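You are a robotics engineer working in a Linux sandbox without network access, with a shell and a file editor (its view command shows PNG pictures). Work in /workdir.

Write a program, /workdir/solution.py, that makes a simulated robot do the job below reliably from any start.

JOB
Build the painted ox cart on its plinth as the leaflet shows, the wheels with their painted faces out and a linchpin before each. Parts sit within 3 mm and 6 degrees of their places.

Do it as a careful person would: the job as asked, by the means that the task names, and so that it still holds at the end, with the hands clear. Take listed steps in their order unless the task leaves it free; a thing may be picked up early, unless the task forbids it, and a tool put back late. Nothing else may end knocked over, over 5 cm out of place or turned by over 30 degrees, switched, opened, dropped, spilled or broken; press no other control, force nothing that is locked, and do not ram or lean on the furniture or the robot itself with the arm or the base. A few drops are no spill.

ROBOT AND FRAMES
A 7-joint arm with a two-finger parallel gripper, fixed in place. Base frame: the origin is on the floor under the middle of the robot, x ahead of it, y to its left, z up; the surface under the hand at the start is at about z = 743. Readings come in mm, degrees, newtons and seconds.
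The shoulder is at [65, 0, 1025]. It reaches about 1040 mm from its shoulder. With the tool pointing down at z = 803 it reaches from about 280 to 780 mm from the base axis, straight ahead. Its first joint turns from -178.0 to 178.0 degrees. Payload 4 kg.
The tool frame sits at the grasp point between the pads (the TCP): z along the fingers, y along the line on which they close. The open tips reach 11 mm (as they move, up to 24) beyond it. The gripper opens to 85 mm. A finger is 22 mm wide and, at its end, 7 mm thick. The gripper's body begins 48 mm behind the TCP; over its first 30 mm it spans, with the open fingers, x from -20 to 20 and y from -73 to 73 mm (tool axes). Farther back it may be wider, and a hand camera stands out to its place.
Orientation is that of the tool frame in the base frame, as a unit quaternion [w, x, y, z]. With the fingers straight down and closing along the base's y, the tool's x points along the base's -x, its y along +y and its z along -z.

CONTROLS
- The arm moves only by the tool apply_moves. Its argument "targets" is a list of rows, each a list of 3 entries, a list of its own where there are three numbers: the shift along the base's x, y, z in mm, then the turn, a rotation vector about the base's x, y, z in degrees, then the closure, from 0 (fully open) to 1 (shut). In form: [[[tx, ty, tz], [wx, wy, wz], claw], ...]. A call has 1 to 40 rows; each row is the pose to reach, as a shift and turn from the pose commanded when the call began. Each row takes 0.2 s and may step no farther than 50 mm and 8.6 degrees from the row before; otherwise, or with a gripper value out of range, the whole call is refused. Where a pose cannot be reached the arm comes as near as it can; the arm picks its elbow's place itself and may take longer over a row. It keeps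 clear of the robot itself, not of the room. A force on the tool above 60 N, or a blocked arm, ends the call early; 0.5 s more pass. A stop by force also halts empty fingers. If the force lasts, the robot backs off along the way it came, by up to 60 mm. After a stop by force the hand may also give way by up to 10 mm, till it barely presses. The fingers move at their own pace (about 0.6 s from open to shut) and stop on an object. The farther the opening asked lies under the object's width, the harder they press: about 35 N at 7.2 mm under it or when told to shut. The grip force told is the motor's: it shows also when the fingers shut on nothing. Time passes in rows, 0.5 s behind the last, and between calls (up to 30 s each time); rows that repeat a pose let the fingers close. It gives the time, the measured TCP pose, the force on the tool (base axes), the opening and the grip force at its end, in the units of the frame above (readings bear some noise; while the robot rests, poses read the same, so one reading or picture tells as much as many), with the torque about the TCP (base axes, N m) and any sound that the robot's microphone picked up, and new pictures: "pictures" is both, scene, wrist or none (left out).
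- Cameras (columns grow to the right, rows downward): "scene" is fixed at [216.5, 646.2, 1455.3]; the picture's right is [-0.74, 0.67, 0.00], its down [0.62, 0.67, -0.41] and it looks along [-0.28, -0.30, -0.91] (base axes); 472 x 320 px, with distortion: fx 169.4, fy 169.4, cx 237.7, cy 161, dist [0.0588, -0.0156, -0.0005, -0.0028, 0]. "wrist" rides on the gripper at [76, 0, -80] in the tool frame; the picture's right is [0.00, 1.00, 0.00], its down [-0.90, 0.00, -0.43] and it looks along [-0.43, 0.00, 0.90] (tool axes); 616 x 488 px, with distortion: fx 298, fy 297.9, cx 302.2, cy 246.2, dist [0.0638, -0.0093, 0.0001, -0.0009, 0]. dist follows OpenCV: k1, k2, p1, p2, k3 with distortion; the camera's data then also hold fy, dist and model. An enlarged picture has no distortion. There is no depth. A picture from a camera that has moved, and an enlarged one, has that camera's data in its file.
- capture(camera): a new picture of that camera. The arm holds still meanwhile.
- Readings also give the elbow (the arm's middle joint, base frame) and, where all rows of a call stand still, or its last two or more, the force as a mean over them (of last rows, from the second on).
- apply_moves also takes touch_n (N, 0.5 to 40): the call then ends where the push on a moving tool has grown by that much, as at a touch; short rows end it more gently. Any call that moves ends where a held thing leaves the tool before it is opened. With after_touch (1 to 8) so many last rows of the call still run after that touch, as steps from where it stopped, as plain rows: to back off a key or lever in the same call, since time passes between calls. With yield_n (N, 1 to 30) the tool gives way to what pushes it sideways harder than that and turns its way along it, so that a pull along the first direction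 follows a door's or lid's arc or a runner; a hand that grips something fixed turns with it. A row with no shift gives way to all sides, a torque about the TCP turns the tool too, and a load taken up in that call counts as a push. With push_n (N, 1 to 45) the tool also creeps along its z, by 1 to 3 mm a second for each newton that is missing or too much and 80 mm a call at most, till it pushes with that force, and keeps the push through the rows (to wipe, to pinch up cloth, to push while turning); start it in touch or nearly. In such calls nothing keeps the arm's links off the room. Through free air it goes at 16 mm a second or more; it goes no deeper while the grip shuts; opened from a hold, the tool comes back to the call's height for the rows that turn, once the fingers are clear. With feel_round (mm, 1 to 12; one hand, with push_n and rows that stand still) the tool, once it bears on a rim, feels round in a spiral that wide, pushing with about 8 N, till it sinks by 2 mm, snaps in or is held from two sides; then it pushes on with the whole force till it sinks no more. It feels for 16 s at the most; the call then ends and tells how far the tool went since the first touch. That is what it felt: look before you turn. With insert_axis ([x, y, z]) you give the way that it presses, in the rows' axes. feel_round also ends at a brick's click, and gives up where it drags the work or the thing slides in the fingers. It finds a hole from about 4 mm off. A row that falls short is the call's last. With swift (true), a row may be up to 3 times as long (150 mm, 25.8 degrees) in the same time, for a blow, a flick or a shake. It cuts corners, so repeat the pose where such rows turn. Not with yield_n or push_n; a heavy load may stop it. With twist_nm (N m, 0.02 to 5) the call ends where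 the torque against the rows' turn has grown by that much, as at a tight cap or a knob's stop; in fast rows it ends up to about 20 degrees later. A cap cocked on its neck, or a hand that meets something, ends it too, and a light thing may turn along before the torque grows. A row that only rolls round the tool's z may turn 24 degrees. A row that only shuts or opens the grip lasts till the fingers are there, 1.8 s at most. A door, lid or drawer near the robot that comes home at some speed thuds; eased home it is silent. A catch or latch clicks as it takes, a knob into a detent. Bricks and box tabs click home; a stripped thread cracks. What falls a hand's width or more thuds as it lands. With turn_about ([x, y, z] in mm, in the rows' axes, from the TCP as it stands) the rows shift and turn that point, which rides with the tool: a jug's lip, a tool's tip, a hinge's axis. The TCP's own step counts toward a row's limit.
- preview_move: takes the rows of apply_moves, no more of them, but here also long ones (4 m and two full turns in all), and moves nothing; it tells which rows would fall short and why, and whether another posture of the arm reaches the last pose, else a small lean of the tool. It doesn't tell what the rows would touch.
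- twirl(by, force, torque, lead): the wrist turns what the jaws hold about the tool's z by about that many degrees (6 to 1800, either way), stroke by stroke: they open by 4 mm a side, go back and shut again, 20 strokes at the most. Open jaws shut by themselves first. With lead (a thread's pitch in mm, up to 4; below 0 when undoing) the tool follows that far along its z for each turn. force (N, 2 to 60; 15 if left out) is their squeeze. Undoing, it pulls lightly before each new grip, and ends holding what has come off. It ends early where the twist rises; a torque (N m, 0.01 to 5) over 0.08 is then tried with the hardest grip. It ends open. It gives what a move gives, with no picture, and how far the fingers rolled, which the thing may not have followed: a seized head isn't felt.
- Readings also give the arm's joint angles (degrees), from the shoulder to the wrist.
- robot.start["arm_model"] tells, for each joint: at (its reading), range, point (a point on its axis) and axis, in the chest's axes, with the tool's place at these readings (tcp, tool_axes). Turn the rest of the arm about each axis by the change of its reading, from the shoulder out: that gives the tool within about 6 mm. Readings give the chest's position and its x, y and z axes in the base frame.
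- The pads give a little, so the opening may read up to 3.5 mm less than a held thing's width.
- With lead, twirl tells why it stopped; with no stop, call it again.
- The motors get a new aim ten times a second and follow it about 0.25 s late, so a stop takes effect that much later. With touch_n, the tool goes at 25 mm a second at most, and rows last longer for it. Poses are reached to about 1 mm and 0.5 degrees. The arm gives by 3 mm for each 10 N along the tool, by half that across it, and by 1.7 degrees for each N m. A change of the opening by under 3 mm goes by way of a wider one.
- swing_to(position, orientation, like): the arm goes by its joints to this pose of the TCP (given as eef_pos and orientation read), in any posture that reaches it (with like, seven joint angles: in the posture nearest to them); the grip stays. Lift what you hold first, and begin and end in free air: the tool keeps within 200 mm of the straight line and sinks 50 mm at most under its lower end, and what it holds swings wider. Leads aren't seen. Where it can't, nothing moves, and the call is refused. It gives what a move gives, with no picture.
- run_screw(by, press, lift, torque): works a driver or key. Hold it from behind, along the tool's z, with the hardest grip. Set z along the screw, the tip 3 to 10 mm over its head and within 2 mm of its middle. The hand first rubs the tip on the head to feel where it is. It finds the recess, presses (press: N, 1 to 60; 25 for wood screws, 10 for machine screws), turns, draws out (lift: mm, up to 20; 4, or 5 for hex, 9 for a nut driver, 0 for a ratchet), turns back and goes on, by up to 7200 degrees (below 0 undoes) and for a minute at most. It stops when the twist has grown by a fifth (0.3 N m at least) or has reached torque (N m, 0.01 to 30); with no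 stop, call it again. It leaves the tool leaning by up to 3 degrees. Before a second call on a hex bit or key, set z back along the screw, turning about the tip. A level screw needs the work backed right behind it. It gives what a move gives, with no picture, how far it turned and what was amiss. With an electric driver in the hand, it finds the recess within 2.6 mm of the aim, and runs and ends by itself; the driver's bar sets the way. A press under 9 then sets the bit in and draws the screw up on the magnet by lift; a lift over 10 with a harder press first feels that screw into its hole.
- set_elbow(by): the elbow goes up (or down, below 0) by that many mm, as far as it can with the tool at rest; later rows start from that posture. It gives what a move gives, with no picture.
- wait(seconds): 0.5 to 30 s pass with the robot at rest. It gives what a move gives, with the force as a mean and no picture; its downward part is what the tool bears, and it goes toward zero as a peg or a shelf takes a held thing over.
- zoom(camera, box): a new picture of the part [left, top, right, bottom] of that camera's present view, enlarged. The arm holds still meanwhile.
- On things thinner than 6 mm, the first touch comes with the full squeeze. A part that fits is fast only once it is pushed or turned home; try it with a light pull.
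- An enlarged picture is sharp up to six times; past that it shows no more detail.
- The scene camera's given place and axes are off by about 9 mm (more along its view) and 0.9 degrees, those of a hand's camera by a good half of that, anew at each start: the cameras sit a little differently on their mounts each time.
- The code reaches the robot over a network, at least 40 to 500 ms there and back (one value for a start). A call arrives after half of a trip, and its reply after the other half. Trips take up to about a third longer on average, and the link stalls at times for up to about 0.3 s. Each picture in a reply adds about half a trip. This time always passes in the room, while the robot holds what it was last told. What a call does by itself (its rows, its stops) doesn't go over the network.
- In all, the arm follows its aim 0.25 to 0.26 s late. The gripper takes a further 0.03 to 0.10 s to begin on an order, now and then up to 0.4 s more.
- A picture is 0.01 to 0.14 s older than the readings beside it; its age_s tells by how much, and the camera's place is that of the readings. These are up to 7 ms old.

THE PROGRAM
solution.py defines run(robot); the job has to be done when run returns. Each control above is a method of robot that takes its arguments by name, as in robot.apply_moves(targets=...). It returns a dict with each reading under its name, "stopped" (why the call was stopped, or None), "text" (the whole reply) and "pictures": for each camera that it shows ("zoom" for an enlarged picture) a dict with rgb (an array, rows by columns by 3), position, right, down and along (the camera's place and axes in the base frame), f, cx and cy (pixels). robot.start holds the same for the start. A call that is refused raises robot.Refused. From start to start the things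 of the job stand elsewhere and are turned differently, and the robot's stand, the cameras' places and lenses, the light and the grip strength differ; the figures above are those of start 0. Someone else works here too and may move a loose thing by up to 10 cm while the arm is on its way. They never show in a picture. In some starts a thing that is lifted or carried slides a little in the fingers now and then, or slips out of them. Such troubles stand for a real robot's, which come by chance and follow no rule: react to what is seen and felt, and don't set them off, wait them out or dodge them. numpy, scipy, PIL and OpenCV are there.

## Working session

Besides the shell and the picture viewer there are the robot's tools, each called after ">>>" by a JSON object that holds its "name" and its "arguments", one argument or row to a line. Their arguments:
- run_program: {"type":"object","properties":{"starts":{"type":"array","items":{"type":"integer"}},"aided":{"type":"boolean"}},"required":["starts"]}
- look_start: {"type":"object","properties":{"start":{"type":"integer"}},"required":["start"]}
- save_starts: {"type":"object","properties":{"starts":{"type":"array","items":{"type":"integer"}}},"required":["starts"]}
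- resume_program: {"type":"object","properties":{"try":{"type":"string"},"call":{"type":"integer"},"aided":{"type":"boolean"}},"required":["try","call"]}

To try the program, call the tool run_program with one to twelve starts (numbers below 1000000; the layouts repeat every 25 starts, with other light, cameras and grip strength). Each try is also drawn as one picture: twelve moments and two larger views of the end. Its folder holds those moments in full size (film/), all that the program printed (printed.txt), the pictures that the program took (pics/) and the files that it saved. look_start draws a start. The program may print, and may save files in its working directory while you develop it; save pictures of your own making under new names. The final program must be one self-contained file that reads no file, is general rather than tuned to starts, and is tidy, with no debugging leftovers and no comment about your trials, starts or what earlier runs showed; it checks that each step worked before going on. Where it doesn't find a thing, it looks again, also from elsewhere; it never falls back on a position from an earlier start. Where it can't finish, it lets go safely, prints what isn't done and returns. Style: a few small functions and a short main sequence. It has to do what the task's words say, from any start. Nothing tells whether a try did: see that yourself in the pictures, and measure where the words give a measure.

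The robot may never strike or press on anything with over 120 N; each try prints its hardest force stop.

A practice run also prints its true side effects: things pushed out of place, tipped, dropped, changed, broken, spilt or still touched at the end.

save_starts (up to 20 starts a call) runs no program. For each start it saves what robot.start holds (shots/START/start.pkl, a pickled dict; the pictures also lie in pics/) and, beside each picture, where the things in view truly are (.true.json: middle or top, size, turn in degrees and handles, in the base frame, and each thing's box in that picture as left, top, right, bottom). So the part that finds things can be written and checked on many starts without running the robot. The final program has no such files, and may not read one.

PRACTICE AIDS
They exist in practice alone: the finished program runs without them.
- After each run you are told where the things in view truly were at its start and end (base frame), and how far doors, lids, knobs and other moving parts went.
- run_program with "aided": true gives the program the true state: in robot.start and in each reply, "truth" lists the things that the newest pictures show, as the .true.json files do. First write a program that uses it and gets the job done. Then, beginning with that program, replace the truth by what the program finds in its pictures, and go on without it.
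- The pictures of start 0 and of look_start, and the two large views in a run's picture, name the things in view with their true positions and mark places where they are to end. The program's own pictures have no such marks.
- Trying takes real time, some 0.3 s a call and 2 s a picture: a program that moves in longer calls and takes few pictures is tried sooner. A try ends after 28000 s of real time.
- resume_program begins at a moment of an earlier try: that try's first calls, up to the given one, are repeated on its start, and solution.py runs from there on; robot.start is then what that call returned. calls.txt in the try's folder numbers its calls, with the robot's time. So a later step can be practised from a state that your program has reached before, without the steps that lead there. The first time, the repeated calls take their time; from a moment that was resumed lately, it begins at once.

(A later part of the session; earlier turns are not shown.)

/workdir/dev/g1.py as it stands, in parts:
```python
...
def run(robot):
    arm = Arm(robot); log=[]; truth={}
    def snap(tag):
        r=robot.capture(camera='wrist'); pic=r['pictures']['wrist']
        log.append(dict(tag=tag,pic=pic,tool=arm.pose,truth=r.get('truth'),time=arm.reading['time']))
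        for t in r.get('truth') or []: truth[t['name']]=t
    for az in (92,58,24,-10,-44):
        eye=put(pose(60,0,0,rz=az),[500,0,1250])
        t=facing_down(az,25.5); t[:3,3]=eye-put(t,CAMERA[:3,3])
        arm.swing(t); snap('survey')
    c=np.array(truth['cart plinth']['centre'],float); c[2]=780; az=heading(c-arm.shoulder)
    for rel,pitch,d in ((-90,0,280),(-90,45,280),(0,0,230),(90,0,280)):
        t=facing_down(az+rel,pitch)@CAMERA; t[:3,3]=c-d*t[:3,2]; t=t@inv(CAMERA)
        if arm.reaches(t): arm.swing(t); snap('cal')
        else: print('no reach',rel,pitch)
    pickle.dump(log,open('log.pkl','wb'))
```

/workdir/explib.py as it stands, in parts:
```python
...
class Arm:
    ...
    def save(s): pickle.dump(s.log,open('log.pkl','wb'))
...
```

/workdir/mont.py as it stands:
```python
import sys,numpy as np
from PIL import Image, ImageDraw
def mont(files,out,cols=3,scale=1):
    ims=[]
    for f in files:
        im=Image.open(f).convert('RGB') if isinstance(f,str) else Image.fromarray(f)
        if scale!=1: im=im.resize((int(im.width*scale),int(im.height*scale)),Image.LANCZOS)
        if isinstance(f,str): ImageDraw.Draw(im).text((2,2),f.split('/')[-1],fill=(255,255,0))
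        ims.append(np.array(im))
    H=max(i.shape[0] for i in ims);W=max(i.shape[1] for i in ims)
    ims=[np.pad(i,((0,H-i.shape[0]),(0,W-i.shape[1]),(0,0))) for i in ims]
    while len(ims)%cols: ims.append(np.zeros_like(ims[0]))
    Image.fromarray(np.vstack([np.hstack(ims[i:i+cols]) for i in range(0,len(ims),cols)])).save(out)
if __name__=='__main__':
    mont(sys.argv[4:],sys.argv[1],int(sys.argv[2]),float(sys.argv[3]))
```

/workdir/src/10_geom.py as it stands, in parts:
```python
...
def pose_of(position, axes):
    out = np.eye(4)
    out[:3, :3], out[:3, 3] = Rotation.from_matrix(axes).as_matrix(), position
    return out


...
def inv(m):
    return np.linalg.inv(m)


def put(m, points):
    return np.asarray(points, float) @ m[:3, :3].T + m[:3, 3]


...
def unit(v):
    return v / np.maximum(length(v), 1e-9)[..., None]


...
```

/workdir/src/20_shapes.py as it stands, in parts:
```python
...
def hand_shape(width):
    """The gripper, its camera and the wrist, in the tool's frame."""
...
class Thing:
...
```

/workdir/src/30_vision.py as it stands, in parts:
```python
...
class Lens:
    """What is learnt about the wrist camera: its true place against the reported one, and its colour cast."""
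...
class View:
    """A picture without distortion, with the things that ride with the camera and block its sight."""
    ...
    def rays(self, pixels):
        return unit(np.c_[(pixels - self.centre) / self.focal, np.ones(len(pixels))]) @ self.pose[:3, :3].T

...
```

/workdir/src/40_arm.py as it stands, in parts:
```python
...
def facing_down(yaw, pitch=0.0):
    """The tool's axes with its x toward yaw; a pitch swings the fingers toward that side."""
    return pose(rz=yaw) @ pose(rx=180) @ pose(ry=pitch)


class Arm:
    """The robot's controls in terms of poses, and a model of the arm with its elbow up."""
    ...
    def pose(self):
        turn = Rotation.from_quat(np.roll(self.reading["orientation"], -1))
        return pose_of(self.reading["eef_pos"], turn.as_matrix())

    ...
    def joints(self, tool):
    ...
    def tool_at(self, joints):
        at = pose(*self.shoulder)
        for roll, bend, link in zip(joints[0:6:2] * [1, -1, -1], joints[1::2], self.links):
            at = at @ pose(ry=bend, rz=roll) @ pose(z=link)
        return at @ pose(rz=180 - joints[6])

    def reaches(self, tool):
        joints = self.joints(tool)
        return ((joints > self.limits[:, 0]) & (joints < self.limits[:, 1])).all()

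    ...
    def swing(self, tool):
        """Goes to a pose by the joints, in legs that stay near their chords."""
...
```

View /workdir/tmp/a.png

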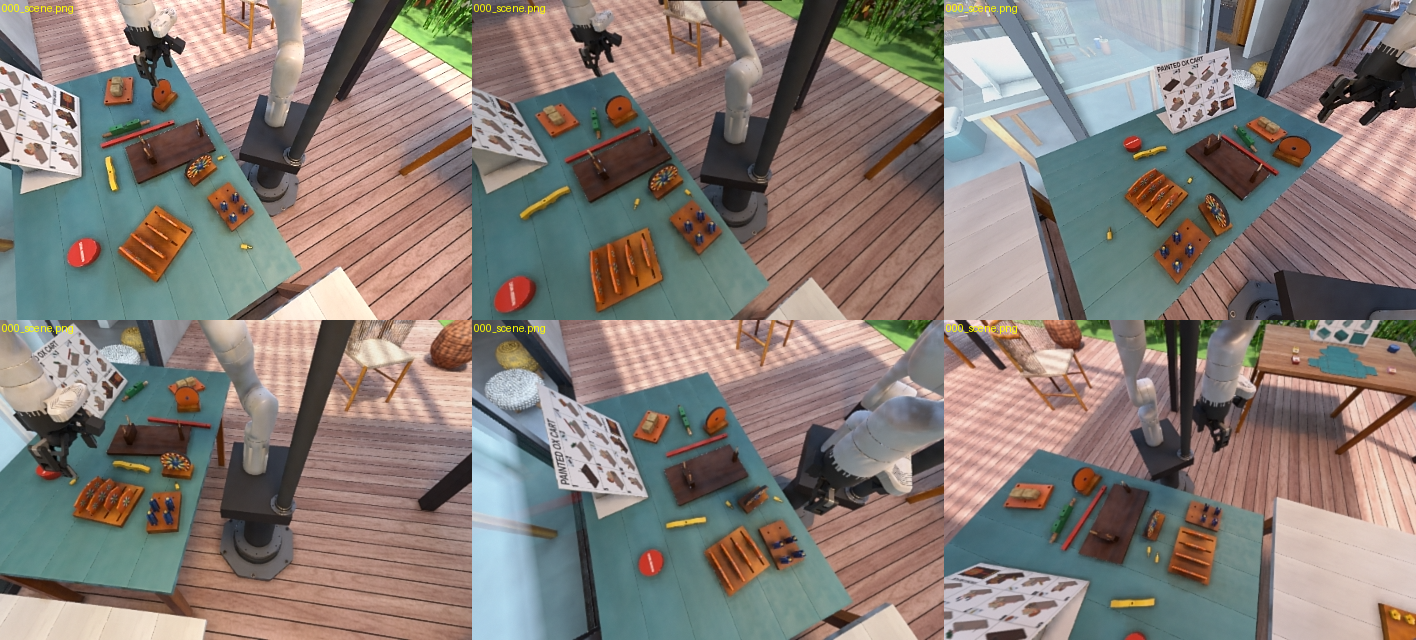

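View /workdir/runs/011_start1/film.png

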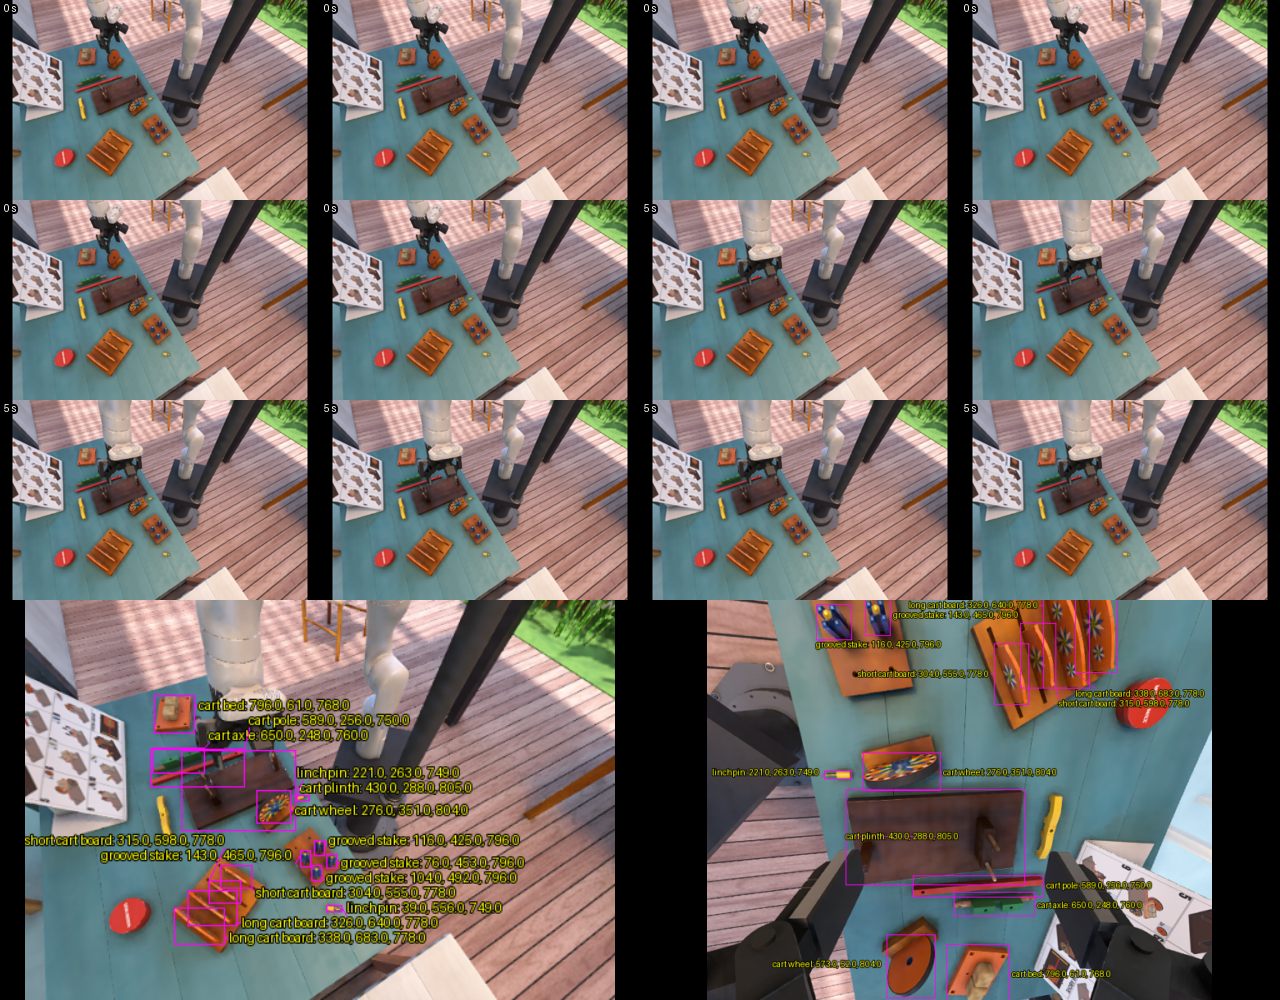

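```bash
cd /workdir; cat > dev/g2.py <<'EOF'
import pickle
CAMERA = pose_of([77, 0, -82], np.c_[[0, 1, 0], [-0.9023, 0, -0.431], [-0.431, 0, 0.9023]])
def run(robot):
    arm = Arm(robot)
    def sv(az,r=500,z=1250):
        eye=put(pose(60,0,0,rz=az),[r,0,z])
        t=facing_down(az,25.5); t[:3,3]=eye-put(t,CAMERA[:3,3]); return t
    for az in (30,60,70,80,85,90,95,100,110):
        try: arm.swing(sv(az)); print(az,'ok',arm.reading['joint angles'],arm.reading['elbow'])
        except Setback as e: print(az,e)
    arm.swing(sv(40))
    for az in (60,80,90,95,100,105,110):
        t=pose(60,0,0,rz=az)@pose(520,0,950)@facing_down(0)
        try: arm.swing(t); print(az,'ok low',arm.reading['joint angles'],arm.reading['elbow'])
        except Setback as e: print(az,e)
    for p,tg in (((480,-100,1150),(0,150,1300)),((480,-100,1150),(0,150,800)),((550,250,1150),(0,150,1300)),((550,250,1150),(0,150,800))):
      for k in (0,):
        a=unit(np.subtract(tg,p)*1.0); rt=unit(np.cross(a,[0,0,1.]));
        t=pose_of(p,np.c_[rt,np.cross(a,rt),a])@inv(CAMERA)
        try: arm.swing(t); robot.capture(camera='wrist')
        except Setback as e: print(p,e)
EOF
cat src/10_geom.py src/40_arm.py dev/g2.py > solution.py; cd dev; python - <<'EOF'
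from util import *
l=Lens()
for i in (0,4,12):
    s=pickle.load(open(f'../shots/{i}/start.pkl','rb')); v=View(s['pictures']['wrist'],l)
    Image.fromarray(v.rgb.astype(np.uint8)).save(f'../tmp/w{i}.png')
    if i==0:
        d=v.rays(np.array([[123.,85]]))[0]; o=v.pose[:3,3]
        for z in (730,740,750): print(o+d*(z-o[2])/d[2])
EOF
```

```text
[-59.49 149.9  730.  ]
[-58.98 155.2  740.  ]
[-58.47 160.49 750.  ]
```

>>> {"name": "run_program", "arguments": {
  "starts": [1,15]
}}

```text
start 1: the program ran to its end; ended at 46 s after 24 calls; force stops 0; side effects: none; picture: runs/012_start1/film.png
truly, at the start (base frame, mm): cart plinth middle [430.0, 288.0, 805.0], turned -45.0 degrees; cart axle middle [650.0, 248.0, 760.0], turned 43.0 degrees; cart pole middle [589.0, 256.0, 750.0], turned -48.0 degrees; cart bed middle [796.0, 61.0, 768.0], turned 26.0 degrees; cart wheel middle [276.0, 351.0, 804.0], turned 149.0 degrees; cart wheel middle [573.0, 52.0, 804.0], turned 169.0 degrees; linchpin middle [39.0, 556.0, 749.0], turned 99.0 degrees; linchpin middle [221.0, 263.0, 749.0], turned 134.0 degrees; grooved stake middle [76.0, 453.0, 796.0], turned -35.0 degrees; grooved stake middle [104.0, 492.0, 796.0], turned -35.0 degrees; grooved stake middle [116.0, 425.0, 796.0], turned -35.0 degrees; grooved stake middle [143.0, 465.0, 796.0], turned -35.0 degrees; long cart board middle [326.0, 640.0, 778.0], turned -15.0 degrees; short cart board middle [304.0, 555.0, 778.0], turned -15.0 degrees; long cart board middle [338.0, 683.0, 778.0], turned -15.0 degrees; short cart board middle [315.0, 598.0, 778.0], turned -15.0 degrees
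truly, at the end (base frame, mm): cart plinth middle [654.0, 400.0, 805.0], turned -45.0 degrees; cart axle middle [659.0, 242.0, 760.0], turned 45.0 degrees; cart pole middle [631.0, 239.0, 750.0], turned -45.0 degrees; cart bed middle [796.0, 61.0, 768.0], turned 26.0 degrees; cart wheel middle [276.0, 351.0, 804.0], turned 149.0 degrees; cart wheel middle [573.0, 52.0, 804.0], turned 169.0 degrees; linchpin middle [39.0, 556.0, 749.0], turned 99.0 degrees; linchpin middle [221.0, 263.0, 749.0], turned 134.0 degrees; grooved stake middle [76.0, 453.0, 796.0], turned -35.0 degrees; grooved stake middle [104.0, 492.0, 796.0], turned -35.0 degrees; grooved stake middle [116.0, 425.0, 796.0], turned -35.0 degrees; grooved stake middle [143.0, 465.0, 796.0], turned -35.0 degrees; long cart board middle [326.0, 640.0, 778.0], turned -15.0 degrees; short cart board middle [304.0, 555.0, 778.0], turned -15.0 degrees; long cart board middle [338.0, 683.0, 778.0], turned -15.0 degrees; short cart board middle [315.0, 598.0, 778.0], turned -15.0 degrees
30 ok [22.7, 2.8, -7.7, 91.4, 0.7, 60.4, -0.6] [82.0, 5.0, 1445.8]
60 ok [53.7, 2.9, -6.9, 91.3, 1.0, 60.4, -0.8] [78.3, 14.6, 1443.3]
70 ok [71.0, 2.4, 1.1, 91.8, 0.2, 60.2, 0.1] [68.2, 15.7, 1446.5]
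80 ok [75.6, 2.7, -4.8, 91.5, 0.8, 60.2, -0.7] [68.7, 17.0, 1445.0]
85 ok [77.8, 2.8, -7.7, 91.4, 0.9, 60.2, -0.8] [71.4, 19.6, 1443.5]
90 swing_to was refused: it found no way there; nothing moved
95 swing_to was refused: it found no way there; nothing moved
100 swing_to was refused: it found no way there; nothing moved
110 swing_to was refused: it found no way there; nothing moved
60 ok low [59.3, 32.8, -0.7, 79.4, 0.4, 67.4, -0.2] [183.4, 193.6, 1375.8]
80 ok low [79.2, 33.1, -1.4, 79.0, 1.1, 68.0, -0.9] [110.8, 226.1, 1374.9]
90 ok low [88.9, 33.1, -1.6, 78.9, 1.1, 68.1, -0.7] [69.3, 230.7, 1380.2]
95 ok low [94.6, 33.1, -0.2, 79.0, 0.1, 68.0, 0.2] [47.1, 230.8, 1375.6]
100 ok low [98.4, 33.2, -2.2, 78.9, 1.2, 68.0, -0.7] [29.8, 228.0, 1376.5]
105 swing_to was refused: it found no way there; nothing moved
110 swing_to was refused: it found no way there; nothing moved
(480, -100, 1150) swing_to was refused: it found no way there; nothing moved
(480, -100, 1150) swing_to was refused: it found no way there; nothing moved
(550, 250, 1150) swing_to was refused: it found no way there; nothing moved
(550, 250, 1150) swing_to was refused: it found no way there; nothing moved

start 15: the program ran to its end; ended at 45 s after 24 calls; force stops 0; side effects: none; picture: runs/012_start15/film.png
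truly, at the start (base frame, mm): cart plinth middle [508.0, -76.0, 805.0], turned -84.0 degrees; cart axle middle [715.0, -422.0, 760.0], turned 73.0 degrees; cart pole middle [427.0, -210.0, 750.0], turned -92.0 degrees; cart bed middle [465.0, -496.0, 768.0], turned -47.0 degrees; cart wheel middle [350.0, 78.0, 804.0], turned 90.0 degrees; cart wheel middle [413.0, -336.0, 804.0], turned 103.0 degrees; linchpin middle [339.0, 140.0, 749.0], turned -152.0 degrees; linchpin middle [711.0, 168.0, 749.0], turned 167.0 degrees; grooved stake middle [309.0, 301.0, 796.0], turned -79.0 degrees; grooved stake middle [357.0, 311.0, 796.0], turned -79.0 degrees; grooved stake middle [319.0, 254.0, 796.0], turned -79.0 degrees; grooved stake middle [366.0, 264.0, 796.0], turned -79.0 degrees; long cart board middle [562.0, 239.0, 778.0], turned -97.0 degrees; short cart board middle [475.0, 249.0, 778.0], turned -97.0 degrees; long cart board middle [606.0, 234.0, 778.0], turned -97.0 degrees; short cart board middle [518.0, 244.0, 778.0], turned -97.0 degrees
truly, at the end (base frame, mm): cart plinth middle [508.0, -76.0, 805.0], turned -84.0 degrees; cart pole middle [427.0, -210.0, 750.0], turned -92.0 degrees; cart wheel middle [350.0, 78.0, 804.0], turned 90.0 degrees; linchpin middle [339.0, 140.0, 749.0], turned -152.0 degrees; linchpin middle [711.0, 168.0, 749.0], turned 167.0 degrees; grooved stake middle [422.0, 386.0, 796.0], turned -168.0 degrees; grooved stake middle [433.0, 340.0, 796.0], turned -168.0 degrees; grooved stake middle [374.0, 376.0, 796.0], turned -167.0 degrees; grooved stake middle [401.0, 336.0, 802.0], turned -167.0 degrees; long cart board middle [566.0, 235.0, 778.0], turned -96.0 degrees; short cart board middle [478.0, 244.0, 778.0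], turned -96.0 degrees; long cart board middle [610.0, 230.0, 778.0], turned -96.0 degrees; short cart board middle [522.0, 239.0, 778.0], turned -96.0 degrees; ox yoke middle [532.0, 80.0, 755.0], turned -6.0 degrees; peg block middle [380.0, 352.0, 756.0], turned -167.0 degrees; board rack middle [544.0, 237.0, 752.0], turned -96.0 degrees
30 ok [32.6, 2.5, 2.9, 91.6, -0.2, 60.4, 0.6] [80.2, 3.2, 1444.1]
60 ok [59.6, 2.7, -0.2, 91.5, -0.2, 60.4, 0.3] [74.8, 12.6, 1444.2]
70 ok [64.3, 2.8, -5.9, 91.3, 0.3, 60.5, 0.0] [74.0, 14.7, 1445.7]
80 ok [69.2, 3.0, -11.6, 91.3, 1.3, 60.3, -1.1] [72.8, 17.7, 1444.9]
85 ok [82.1, 2.7, -3.0, 91.5, 0.4, 60.3, -0.2] [66.2, 19.2, 1446.0]
90 ok [84.2, 2.7, -6.1, 91.5, 0.6, 60.3, -0.6] [66.6, 18.8, 1440.8]
95 ok [86.3, 2.8, -9.0, 91.4, 0.6, 60.3, -0.4] [66.6, 18.8, 1440.8]
100 ok [88.6, 3.0, -12.0, 91.2, 1.0, 60.4, -0.8] [64.6, 19.6, 1442.9]
110 swing_to was refused: it found no way there; nothing moved
60 ok low [59.5, 33.1, -1.1, 79.1, 1.0, 68.0, -0.8] [179.2, 197.5, 1378.8]
80 ok low [79.0, 33.1, -1.7, 79.0, 1.2, 68.0, -1.0] [109.2, 225.3, 1375.4]
90 ok low [88.9, 33.1, -1.7, 79.0, 1.0, 68.0, -0.7] [71.1, 228.3, 1379.0]
95 ok low [94.5, 33.0, -0.6, 79.1, 0.5, 68.0, -0.2] [43.6, 232.5, 1378.9]
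100 ok low [98.3, 33.1, -2.6, 78.9, 1.5, 68.1, -1.1] [31.9, 227.7, 1377.2]
105 swing_to was refused: it found no way there; nothing moved
110 swing_to was refused: it found no way there; nothing moved
(480, -100, 1150) swing_to was refused: it found no way there; nothing moved
(480, -100, 1150) swing_to was refused: it found no way there; nothing moved
(550, 250, 1150) swing_to was refused: it found no way there; nothing moved
(550, 250, 1150) swing_to was refused: it found no way there; nothing moved
```

View /workdir/runs/012_start1/film.png

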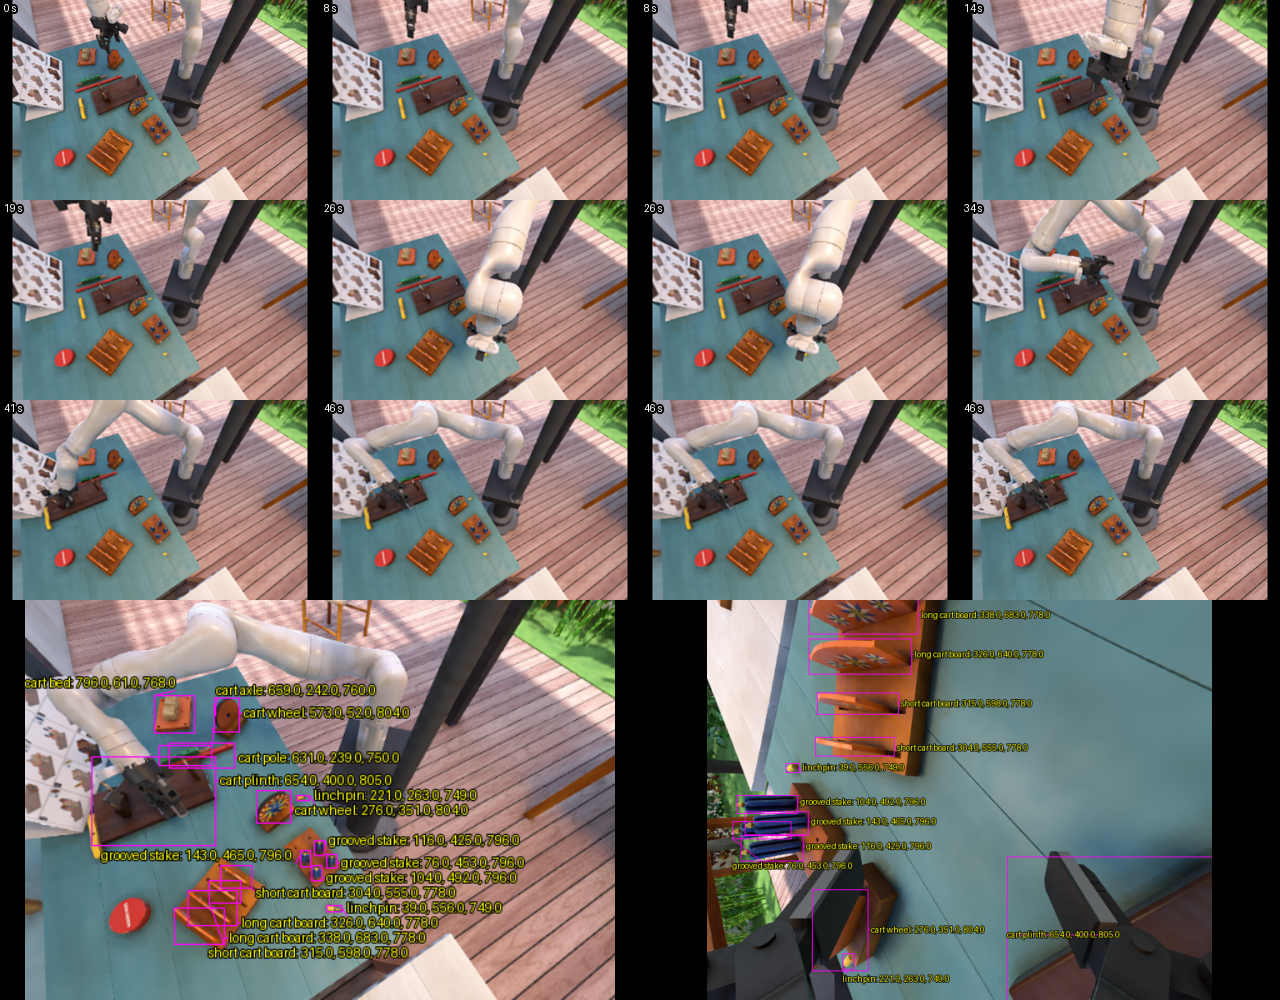

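View /workdir/runs/012_start15/film.png

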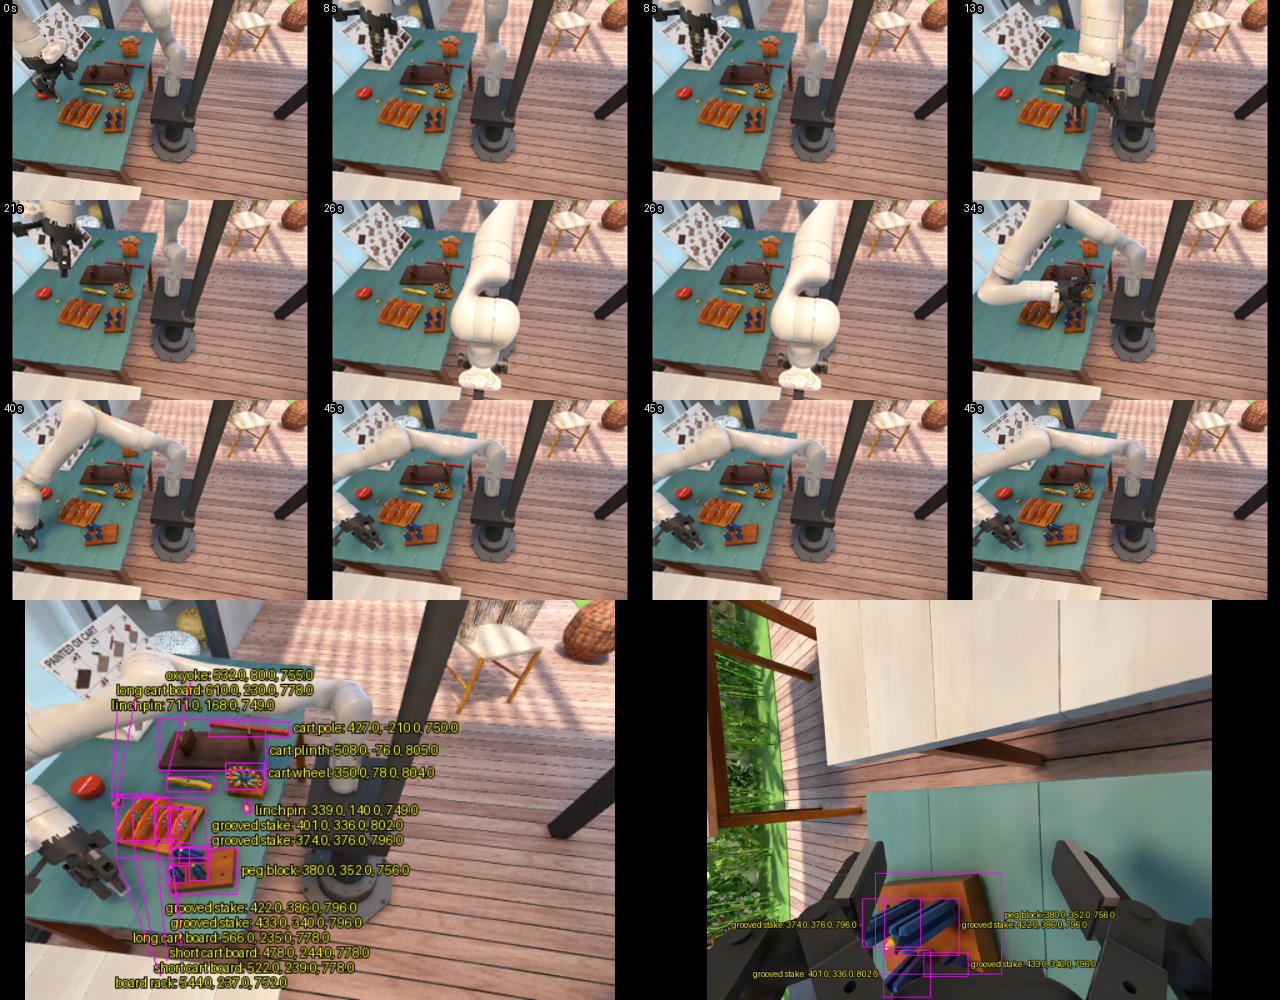

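```bash
cd /workdir; cat runs/012_start1/calls.txt | tail -12;  cat runs/012_start15/calls.txt | tail -8
```

```text
3 12.4 s swing_to
4 14.0 s swing_to
5 15.1 s swing_to
6 19.1 s swing_to
7 22.2 s swing_to
8 24.0 s swing_to
9 25.6 s swing_to
10 26.8 s swing_to
11 28.1 s swing_to
12 34.4 s swing_to
13 40.6 s swing_to
14 45.5 s swing_to
10 23.2 s swing_to
11 25.2 s swing_to
12 26.5 s swing_to
13 27.6 s swing_to
14 28.7 s swing_to
15 33.9 s swing_to
16 39.9 s swing_to
17 44.7 s swing_to
```

```bash
cd /workdir; ls runs/009_start2/pics | grep wrist.png; python mont.py tmp/a.png 2 1 $(ls runs/009_start2/pics/*wrist.png | tail -2) runs/010_start0/pics/003_wrist.png runs/011_start12/pics/000_wrist.png
```

```text
000_wrist.png
022_wrist.png
```

View /workdir/tmp/a.png

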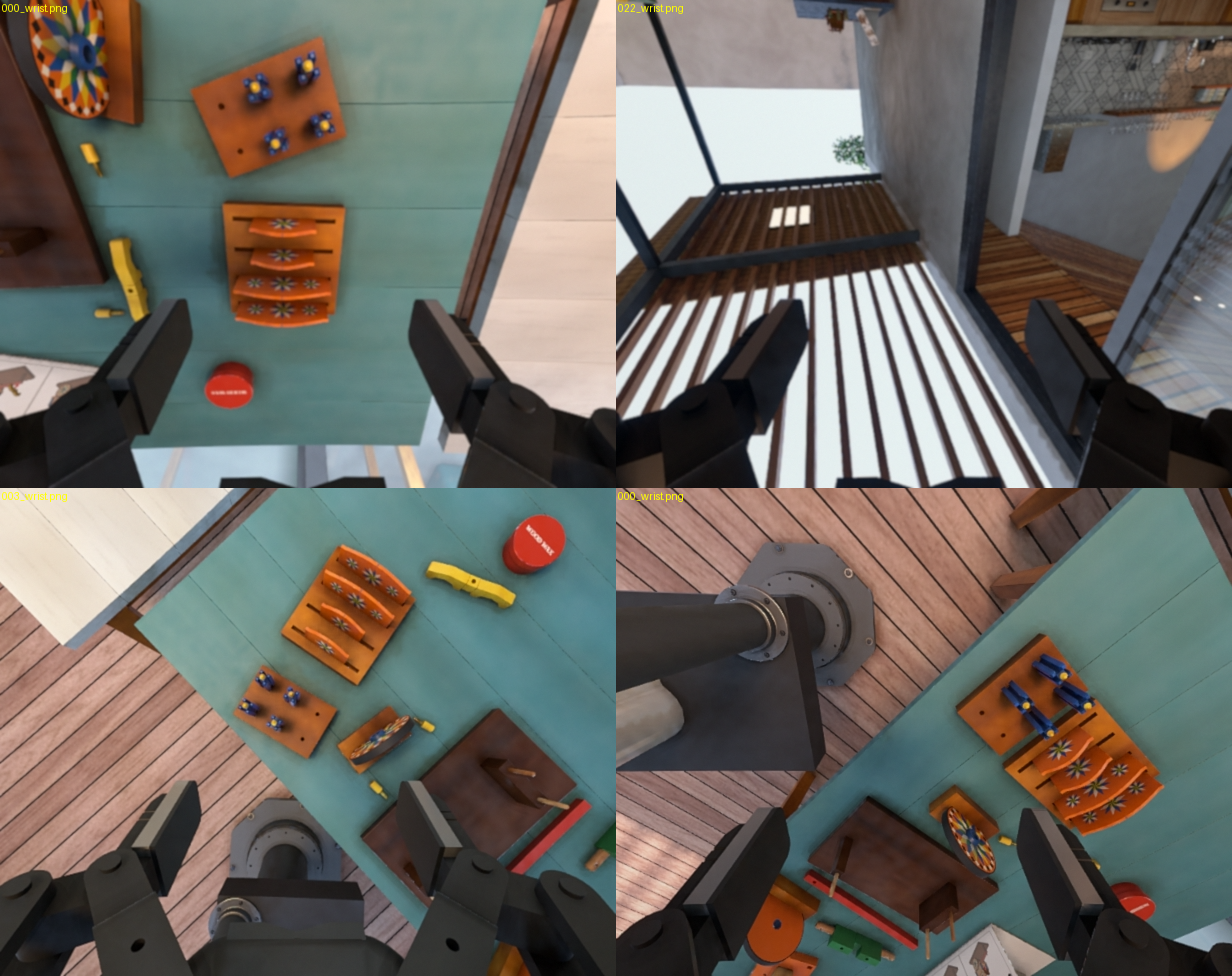

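```bash
cd /workdir; python - <<'EOF'
s=open('dev/g1.py').read()
s=s.replace("(92,58,24,-10,-44)","(78,50,22,-6,-34)").replace("[500,0,1250]","[560,0,1230]")
s=s.replace("    pickle.dump(log","""    arm.swing(pose(560,0,1150)@facing_down(0,25))
    for p in ((560,100,1300),(480,250,1350)):
      for roll in (0,90,-90,180):
        a=unit(np.array([-.5,.8,.25])); rt=unit(np.cross(a,[0,0,1.]))
        t=pose_of(p,np.c_[rt,np.cross(a,rt),a])@pose(rz=roll)@inv(CAMERA)
        path=[arm.tool_at(j) for j in np.linspace(arm.reading['joint angles'],arm.joints(t),10)]
        if arm.reaches(t) and min(q[2,3] for q in path)>1100:
            try: arm.swing(t); snap('mast')
            except Setback as e: print(e)
            break
    pickle.dump(log""")
open('dev/g3.py','w').write(s)
EOF
cat src/10_geom.py src/40_arm.py dev/g3.py > solution.py
```

```text
(no output)
```

>>> {"name": "run_program", "arguments": {
  "starts": [1,8,7],
  "aided": true
}}

```text
start 1: the program ran to its end; ended at 56 s after 22 calls; force stops 0; side effects: none; picture: runs/013_start1/film.png
truly, at the start (base frame, mm): cart plinth middle [430.0, 288.0, 805.0], turned -45.0 degrees; cart axle middle [650.0, 248.0, 760.0], turned 43.0 degrees; cart pole middle [589.0, 256.0, 750.0], turned -48.0 degrees; cart bed middle [796.0, 61.0, 768.0], turned 26.0 degrees; cart wheel middle [276.0, 351.0, 804.0], turned 149.0 degrees; cart wheel middle [573.0, 52.0, 804.0], turned 169.0 degrees; linchpin middle [39.0, 556.0, 749.0], turned 99.0 degrees; linchpin middle [221.0, 263.0, 749.0], turned 134.0 degrees; grooved stake middle [76.0, 453.0, 796.0], turned -35.0 degrees; grooved stake middle [104.0, 492.0, 796.0], turned -35.0 degrees; grooved stake middle [116.0, 425.0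, 796.0], turned -35.0 degrees; grooved stake middle [143.0, 465.0, 796.0], turned -35.0 degrees; long cart board middle [326.0, 640.0, 778.0], turned -15.0 degrees; short cart board middle [304.0, 555.0, 778.0], turned -15.0 degrees; long cart board middle [338.0, 683.0, 778.0], turned -15.0 degrees; short cart board middle [315.0, 598.0, 778.0], turned -15.0 degrees
truly, at the end (base frame, mm): cart plinth middle [430.0, 288.0, 805.0], turned -45.0 degrees; cart axle middle [650.0, 248.0, 760.0], turned 43.0 degrees; cart pole middle [589.0, 256.0, 750.0], turned -48.0 degrees; cart bed middle [796.0, 61.0, 768.0], turned 26.0 degrees; cart wheel middle [276.0, 351.0, 804.0], turned 149.0 degrees; cart wheel middle [573.0, 52.0, 804.0], turned 169.0 degrees; linchpin middle [39.0, 556.0, 749.0], turned 99.0 degrees; linchpin middle [221.0, 263.0, 749.0], turned 134.0 degrees; grooved stake middle [76.0, 453.0, 796.0], turned -35.0 degrees; grooved stake middle [104.0, 492.0, 796.0], turned -35.0 degrees; grooved stake middle [116.0, 425.0, 796.0], turned -35.0 degrees; grooved stake middle [143.0, 465.0, 796.0], turned -35.0 degrees; long cart board middle [326.0, 640.0, 778.0], turned -15.0 degrees; short cart board middle [304.0, 555.0, 778.0], turned -15.0 degrees; long cart board middle [338.0, 683.0, 778.0], turned -15.0 degrees; short cart board middle [315.0, 598.0, 778.0], turned -15.0 degrees
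swing_to was refused: it found no way there; nothing moved

start 8: the program ran to its end; ended at 54 s after 23 calls; force stops 0; side effects: none; picture: runs/013_start8/film.png
truly, at the start (base frame, mm): cart plinth middle [530.0, 362.0, 805.0], turned -43.0 degrees; cart axle middle [695.0, 262.0, 760.0], turned 25.0 degrees; cart pole middle [598.0, 262.0, 750.0], turned -44.0 degrees; cart bed middle [775.0, 147.0, 768.0], turned 130.0 degrees; cart wheel middle [283.0, 410.0, 804.0], turned 125.0 degrees; cart wheel middle [601.0, 88.0, 804.0], turned 151.0 degrees; linchpin middle [427.0, 499.0, 749.0], turned -112.0 degrees; linchpin middle [196.0, 734.0, 749.0], turned -67.0 degrees; grooved stake middle [125.0, 509.0, 796.0], turned -36.0 degrees; grooved stake middle [153.0, 548.0, 796.0], turned -36.0 degrees; grooved stake middle [164.0, 481.0, 796.0], turned -36.0 degrees; grooved stake middle [192.0, 520.0, 796.0], turned -36.0 degrees; long cart board middle [351.0, 634.0, 778.0], turned -33.0 degrees; short cart board middle [302.0, 561.0, 778.0], turned -33.0 degrees; long cart board middle [375.0, 671.0, 778.0], turned -33.0 degrees; short cart board middle [326.0, 597.0, 778.0], turned -33.0 degrees
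truly, at the end (base frame, mm): cart plinth middle [530.0, 362.0, 805.0], turned -43.0 degrees; cart axle middle [695.0, 262.0, 760.0], turned 25.0 degrees; cart pole middle [598.0, 262.0, 750.0], turned -44.0 degrees; cart bed middle [775.0, 147.0, 768.0], turned 130.0 degrees; cart wheel middle [283.0, 410.0, 804.0], turned 125.0 degrees; cart wheel middle [601.0, 88.0, 804.0], turned 151.0 degrees; linchpin middle [427.0, 499.0, 749.0], turned -112.0 degrees; linchpin middle [196.0, 734.0, 749.0], turned -67.0 degrees; grooved stake middle [125.0, 509.0, 796.0], turned -36.0 degrees; grooved stake middle [153.0, 548.0, 796.0], turned -36.0 degrees; grooved stake middle [164.0, 481.0, 796.0], turned -36.0 degrees; grooved stake middle [192.0, 520.0, 796.0], turned -36.0 degrees; long cart board middle [351.0, 634.0, 778.0], turned -33.0 degrees; short cart board middle [302.0, 561.0, 778.0], turned -33.0 degrees; long cart board middle [375.0, 671.0, 778.0], turned -33.0 degrees; short cart board middle [326.0, 597.0, 778.0], turned -33.0 degrees
swing_to was refused: it found no way there; nothing moved

start 7: the program ran to its end; ended at 54 s after 22 calls; force stops 0; side effects: none; picture: runs/013_start7/film.png
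truly, at the start (base frame, mm): cart plinth middle [453.0, 227.0, 805.0], turned -43.0 degrees; cart axle middle [649.0, 53.0, 760.0], turned 123.0 degrees; cart pole middle [562.0, 155.0, 750.0], turned -44.0 degrees; cart bed middle [814.0, 69.0, 768.0], turned -126.0 degrees; cart wheel middle [267.0, 291.0, 804.0], turned 142.0 degrees; cart wheel middle [556.0, -2.0, 804.0], turned 145.0 degrees; linchpin middle [180.0, 307.0, 749.0], turned 58.0 degrees; linchpin middle [346.0, 378.0, 749.0], turned 3.0 degrees; grooved stake middle [80.0, 424.0, 796.0], turned -36.0 degrees; grooved stake middle [108.0, 463.0, 796.0], turned -36.0 degrees; grooved stake middle [118.0, 396.0, 796.0], turned -36.0 degrees; grooved stake middle [147.0, 435.0, 796.0], turned -36.0 degrees; long cart board middle [319.0, 574.0, 778.0], turned -55.0 degrees; short cart board middle [247.0, 523.0, 778.0], turned -55.0 degrees; long cart board middle [355.0, 600.0, 778.0], turned -55.0 degrees; short cart board middle [283.0, 549.0, 778.0], turned -55.0 degrees
truly, at the end (base frame, mm): cart plinth middle [442.0, 254.0, 805.0], turned -42.0 degrees; cart axle middle [649.0, 53.0, 760.0], turned 123.0 degrees; cart pole middle [562.0, 155.0, 750.0], turned -44.0 degrees; cart bed middle [814.0, 69.0, 768.0], turned -126.0 degrees; cart wheel middle [267.0, 291.0, 804.0], turned 142.0 degrees; cart wheel middle [556.0, -2.0, 804.0], turned 145.0 degrees; linchpin middle [180.0, 307.0, 749.0], turned 58.0 degrees; linchpin middle [346.0, 378.0, 749.0], turned 3.0 degrees; grooved stake middle [80.0, 424.0, 796.0], turned -36.0 degrees; grooved stake middle [108.0, 463.0, 796.0], turned -36.0 degrees; grooved stake middle [118.0, 396.0, 796.0], turned -36.0 degrees; grooved stake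 middle [147.0, 435.0, 796.0], turned -36.0 degrees; long cart board middle [319.0, 574.0, 778.0], turned -55.0 degrees; short cart board middle [247.0, 523.0, 778.0], turned -55.0 degrees; long cart board middle [355.0, 600.0, 778.0], turned -55.0 degrees; short cart board middle [283.0, 549.0, 778.0], turned -55.0 degrees
swing_to was refused: it found no way there; nothing moved
```

```bash
cd /workdir; python mont.py tmp/a.png 3 0.8 $(ls runs/013_start1/pics/*wrist.png | tail -1) $(ls runs/013_start8/pics/*wrist.png | tail -1) $(ls runs/013_start7/pics/*wrist.png | tail -10); python - <<'EOF'
import pickle
for l in pickle.load(open('runs/013_start7/log.pkl','rb')):
    print(l['tag'],l['time'],l['tool'][:3,3],[t['centre'] for t in l['truth'] if 'plinth' in t['name']])
EOF
```

```text
survey 9.6 [ 169.6  514.6 1122.9] [[453.0, 227.0, 805.0]]
survey 12.2 [ 398.4  402.5 1122.4] [[453.0, 227.0, 805.0]]
survey 14.7 [ 548.2  196.5 1122.9] [[453.0, 227.0, 805.0]]
survey 17.4 [ 582.8  -54.8 1123.2] [[453.0, 227.0, 805.0]]
survey 19.9 [ 495.6 -294.1 1122.6] [[453.0, 227.0, 805.0]]
cal 25.4 [474.2 189.5 950.3] [[453.0, 227.0, 805.0]]
cal 29.2 [407.9 304.7 931.5] [[442.0, 254.0, 805.0]]
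cal 37.3 [471.6 237.8 905.7] [[442.0, 254.0, 805.0]]
cal 42.9 [431.2 264.4 950.5] [[442.0, 254.0, 805.0]]
```

View /workdir/tmp/a.png

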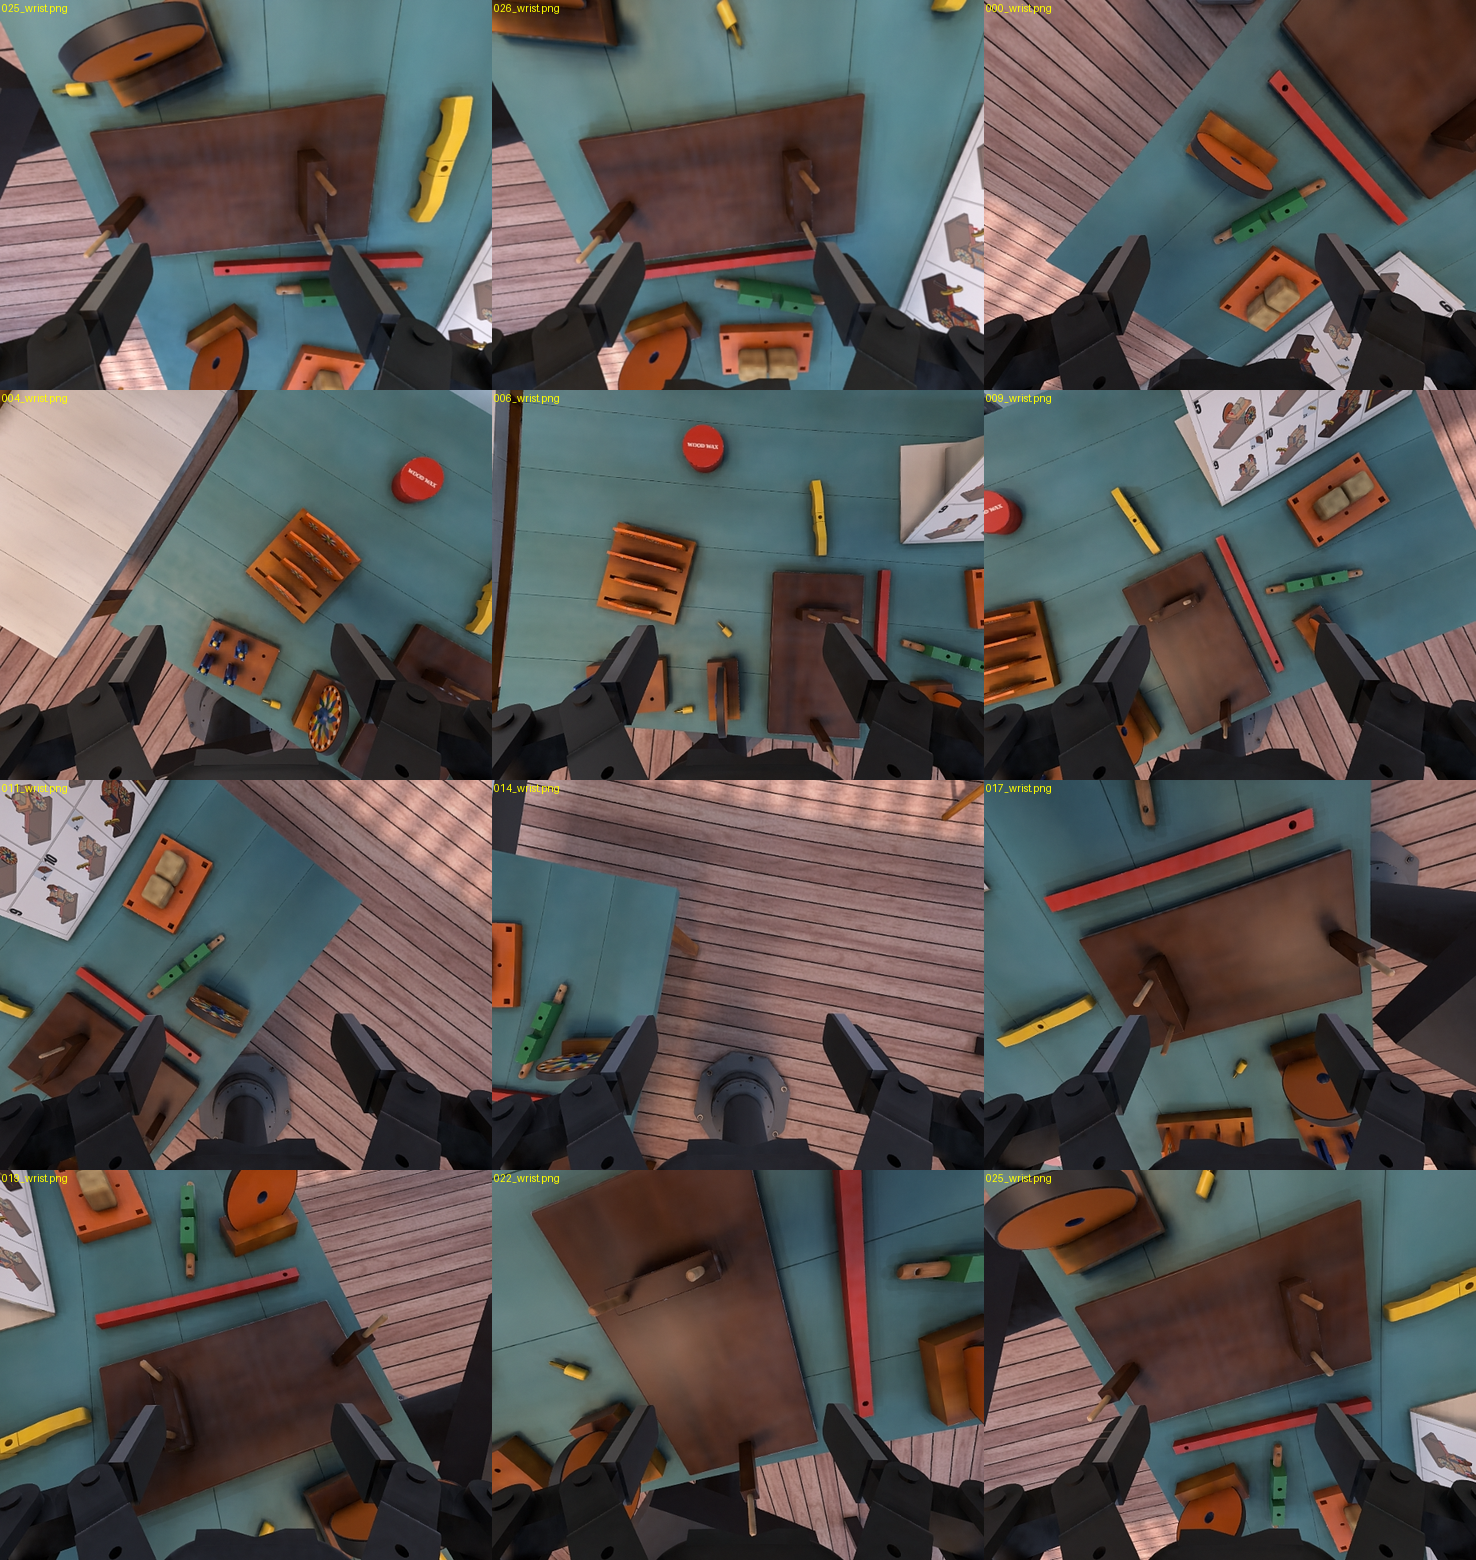

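```bash
cd /workdir/dev; cat > t3.py <<'EOF'
from util import *
def logviews(run,lens=None):
    lens=lens or Lens(); L=pickle.load(open(f'/workdir/runs/{run}/log.pkl','rb')); out=[]
    for l in L:
        v=View(l['pic'],lens,[Thing('hand',l['tool'],hand_shape(85))]); v.tag=l['tag']; v.truth=l['truth']; out.append(v)
    return out
if __name__=='__main__':
    ims=[]
    for r,ks in (('013_start7',(1,2,3)),('011_start15',(2,3,4)),('011_start12',(1,2,3))):
        vs=logviews(r)
        for k in ks: ims.append(vs[k].rgb.astype(np.uint8))
    mont(ims,'../tmp/a.png',3)
EOF
python t3.py
```

```text
(no output)
```

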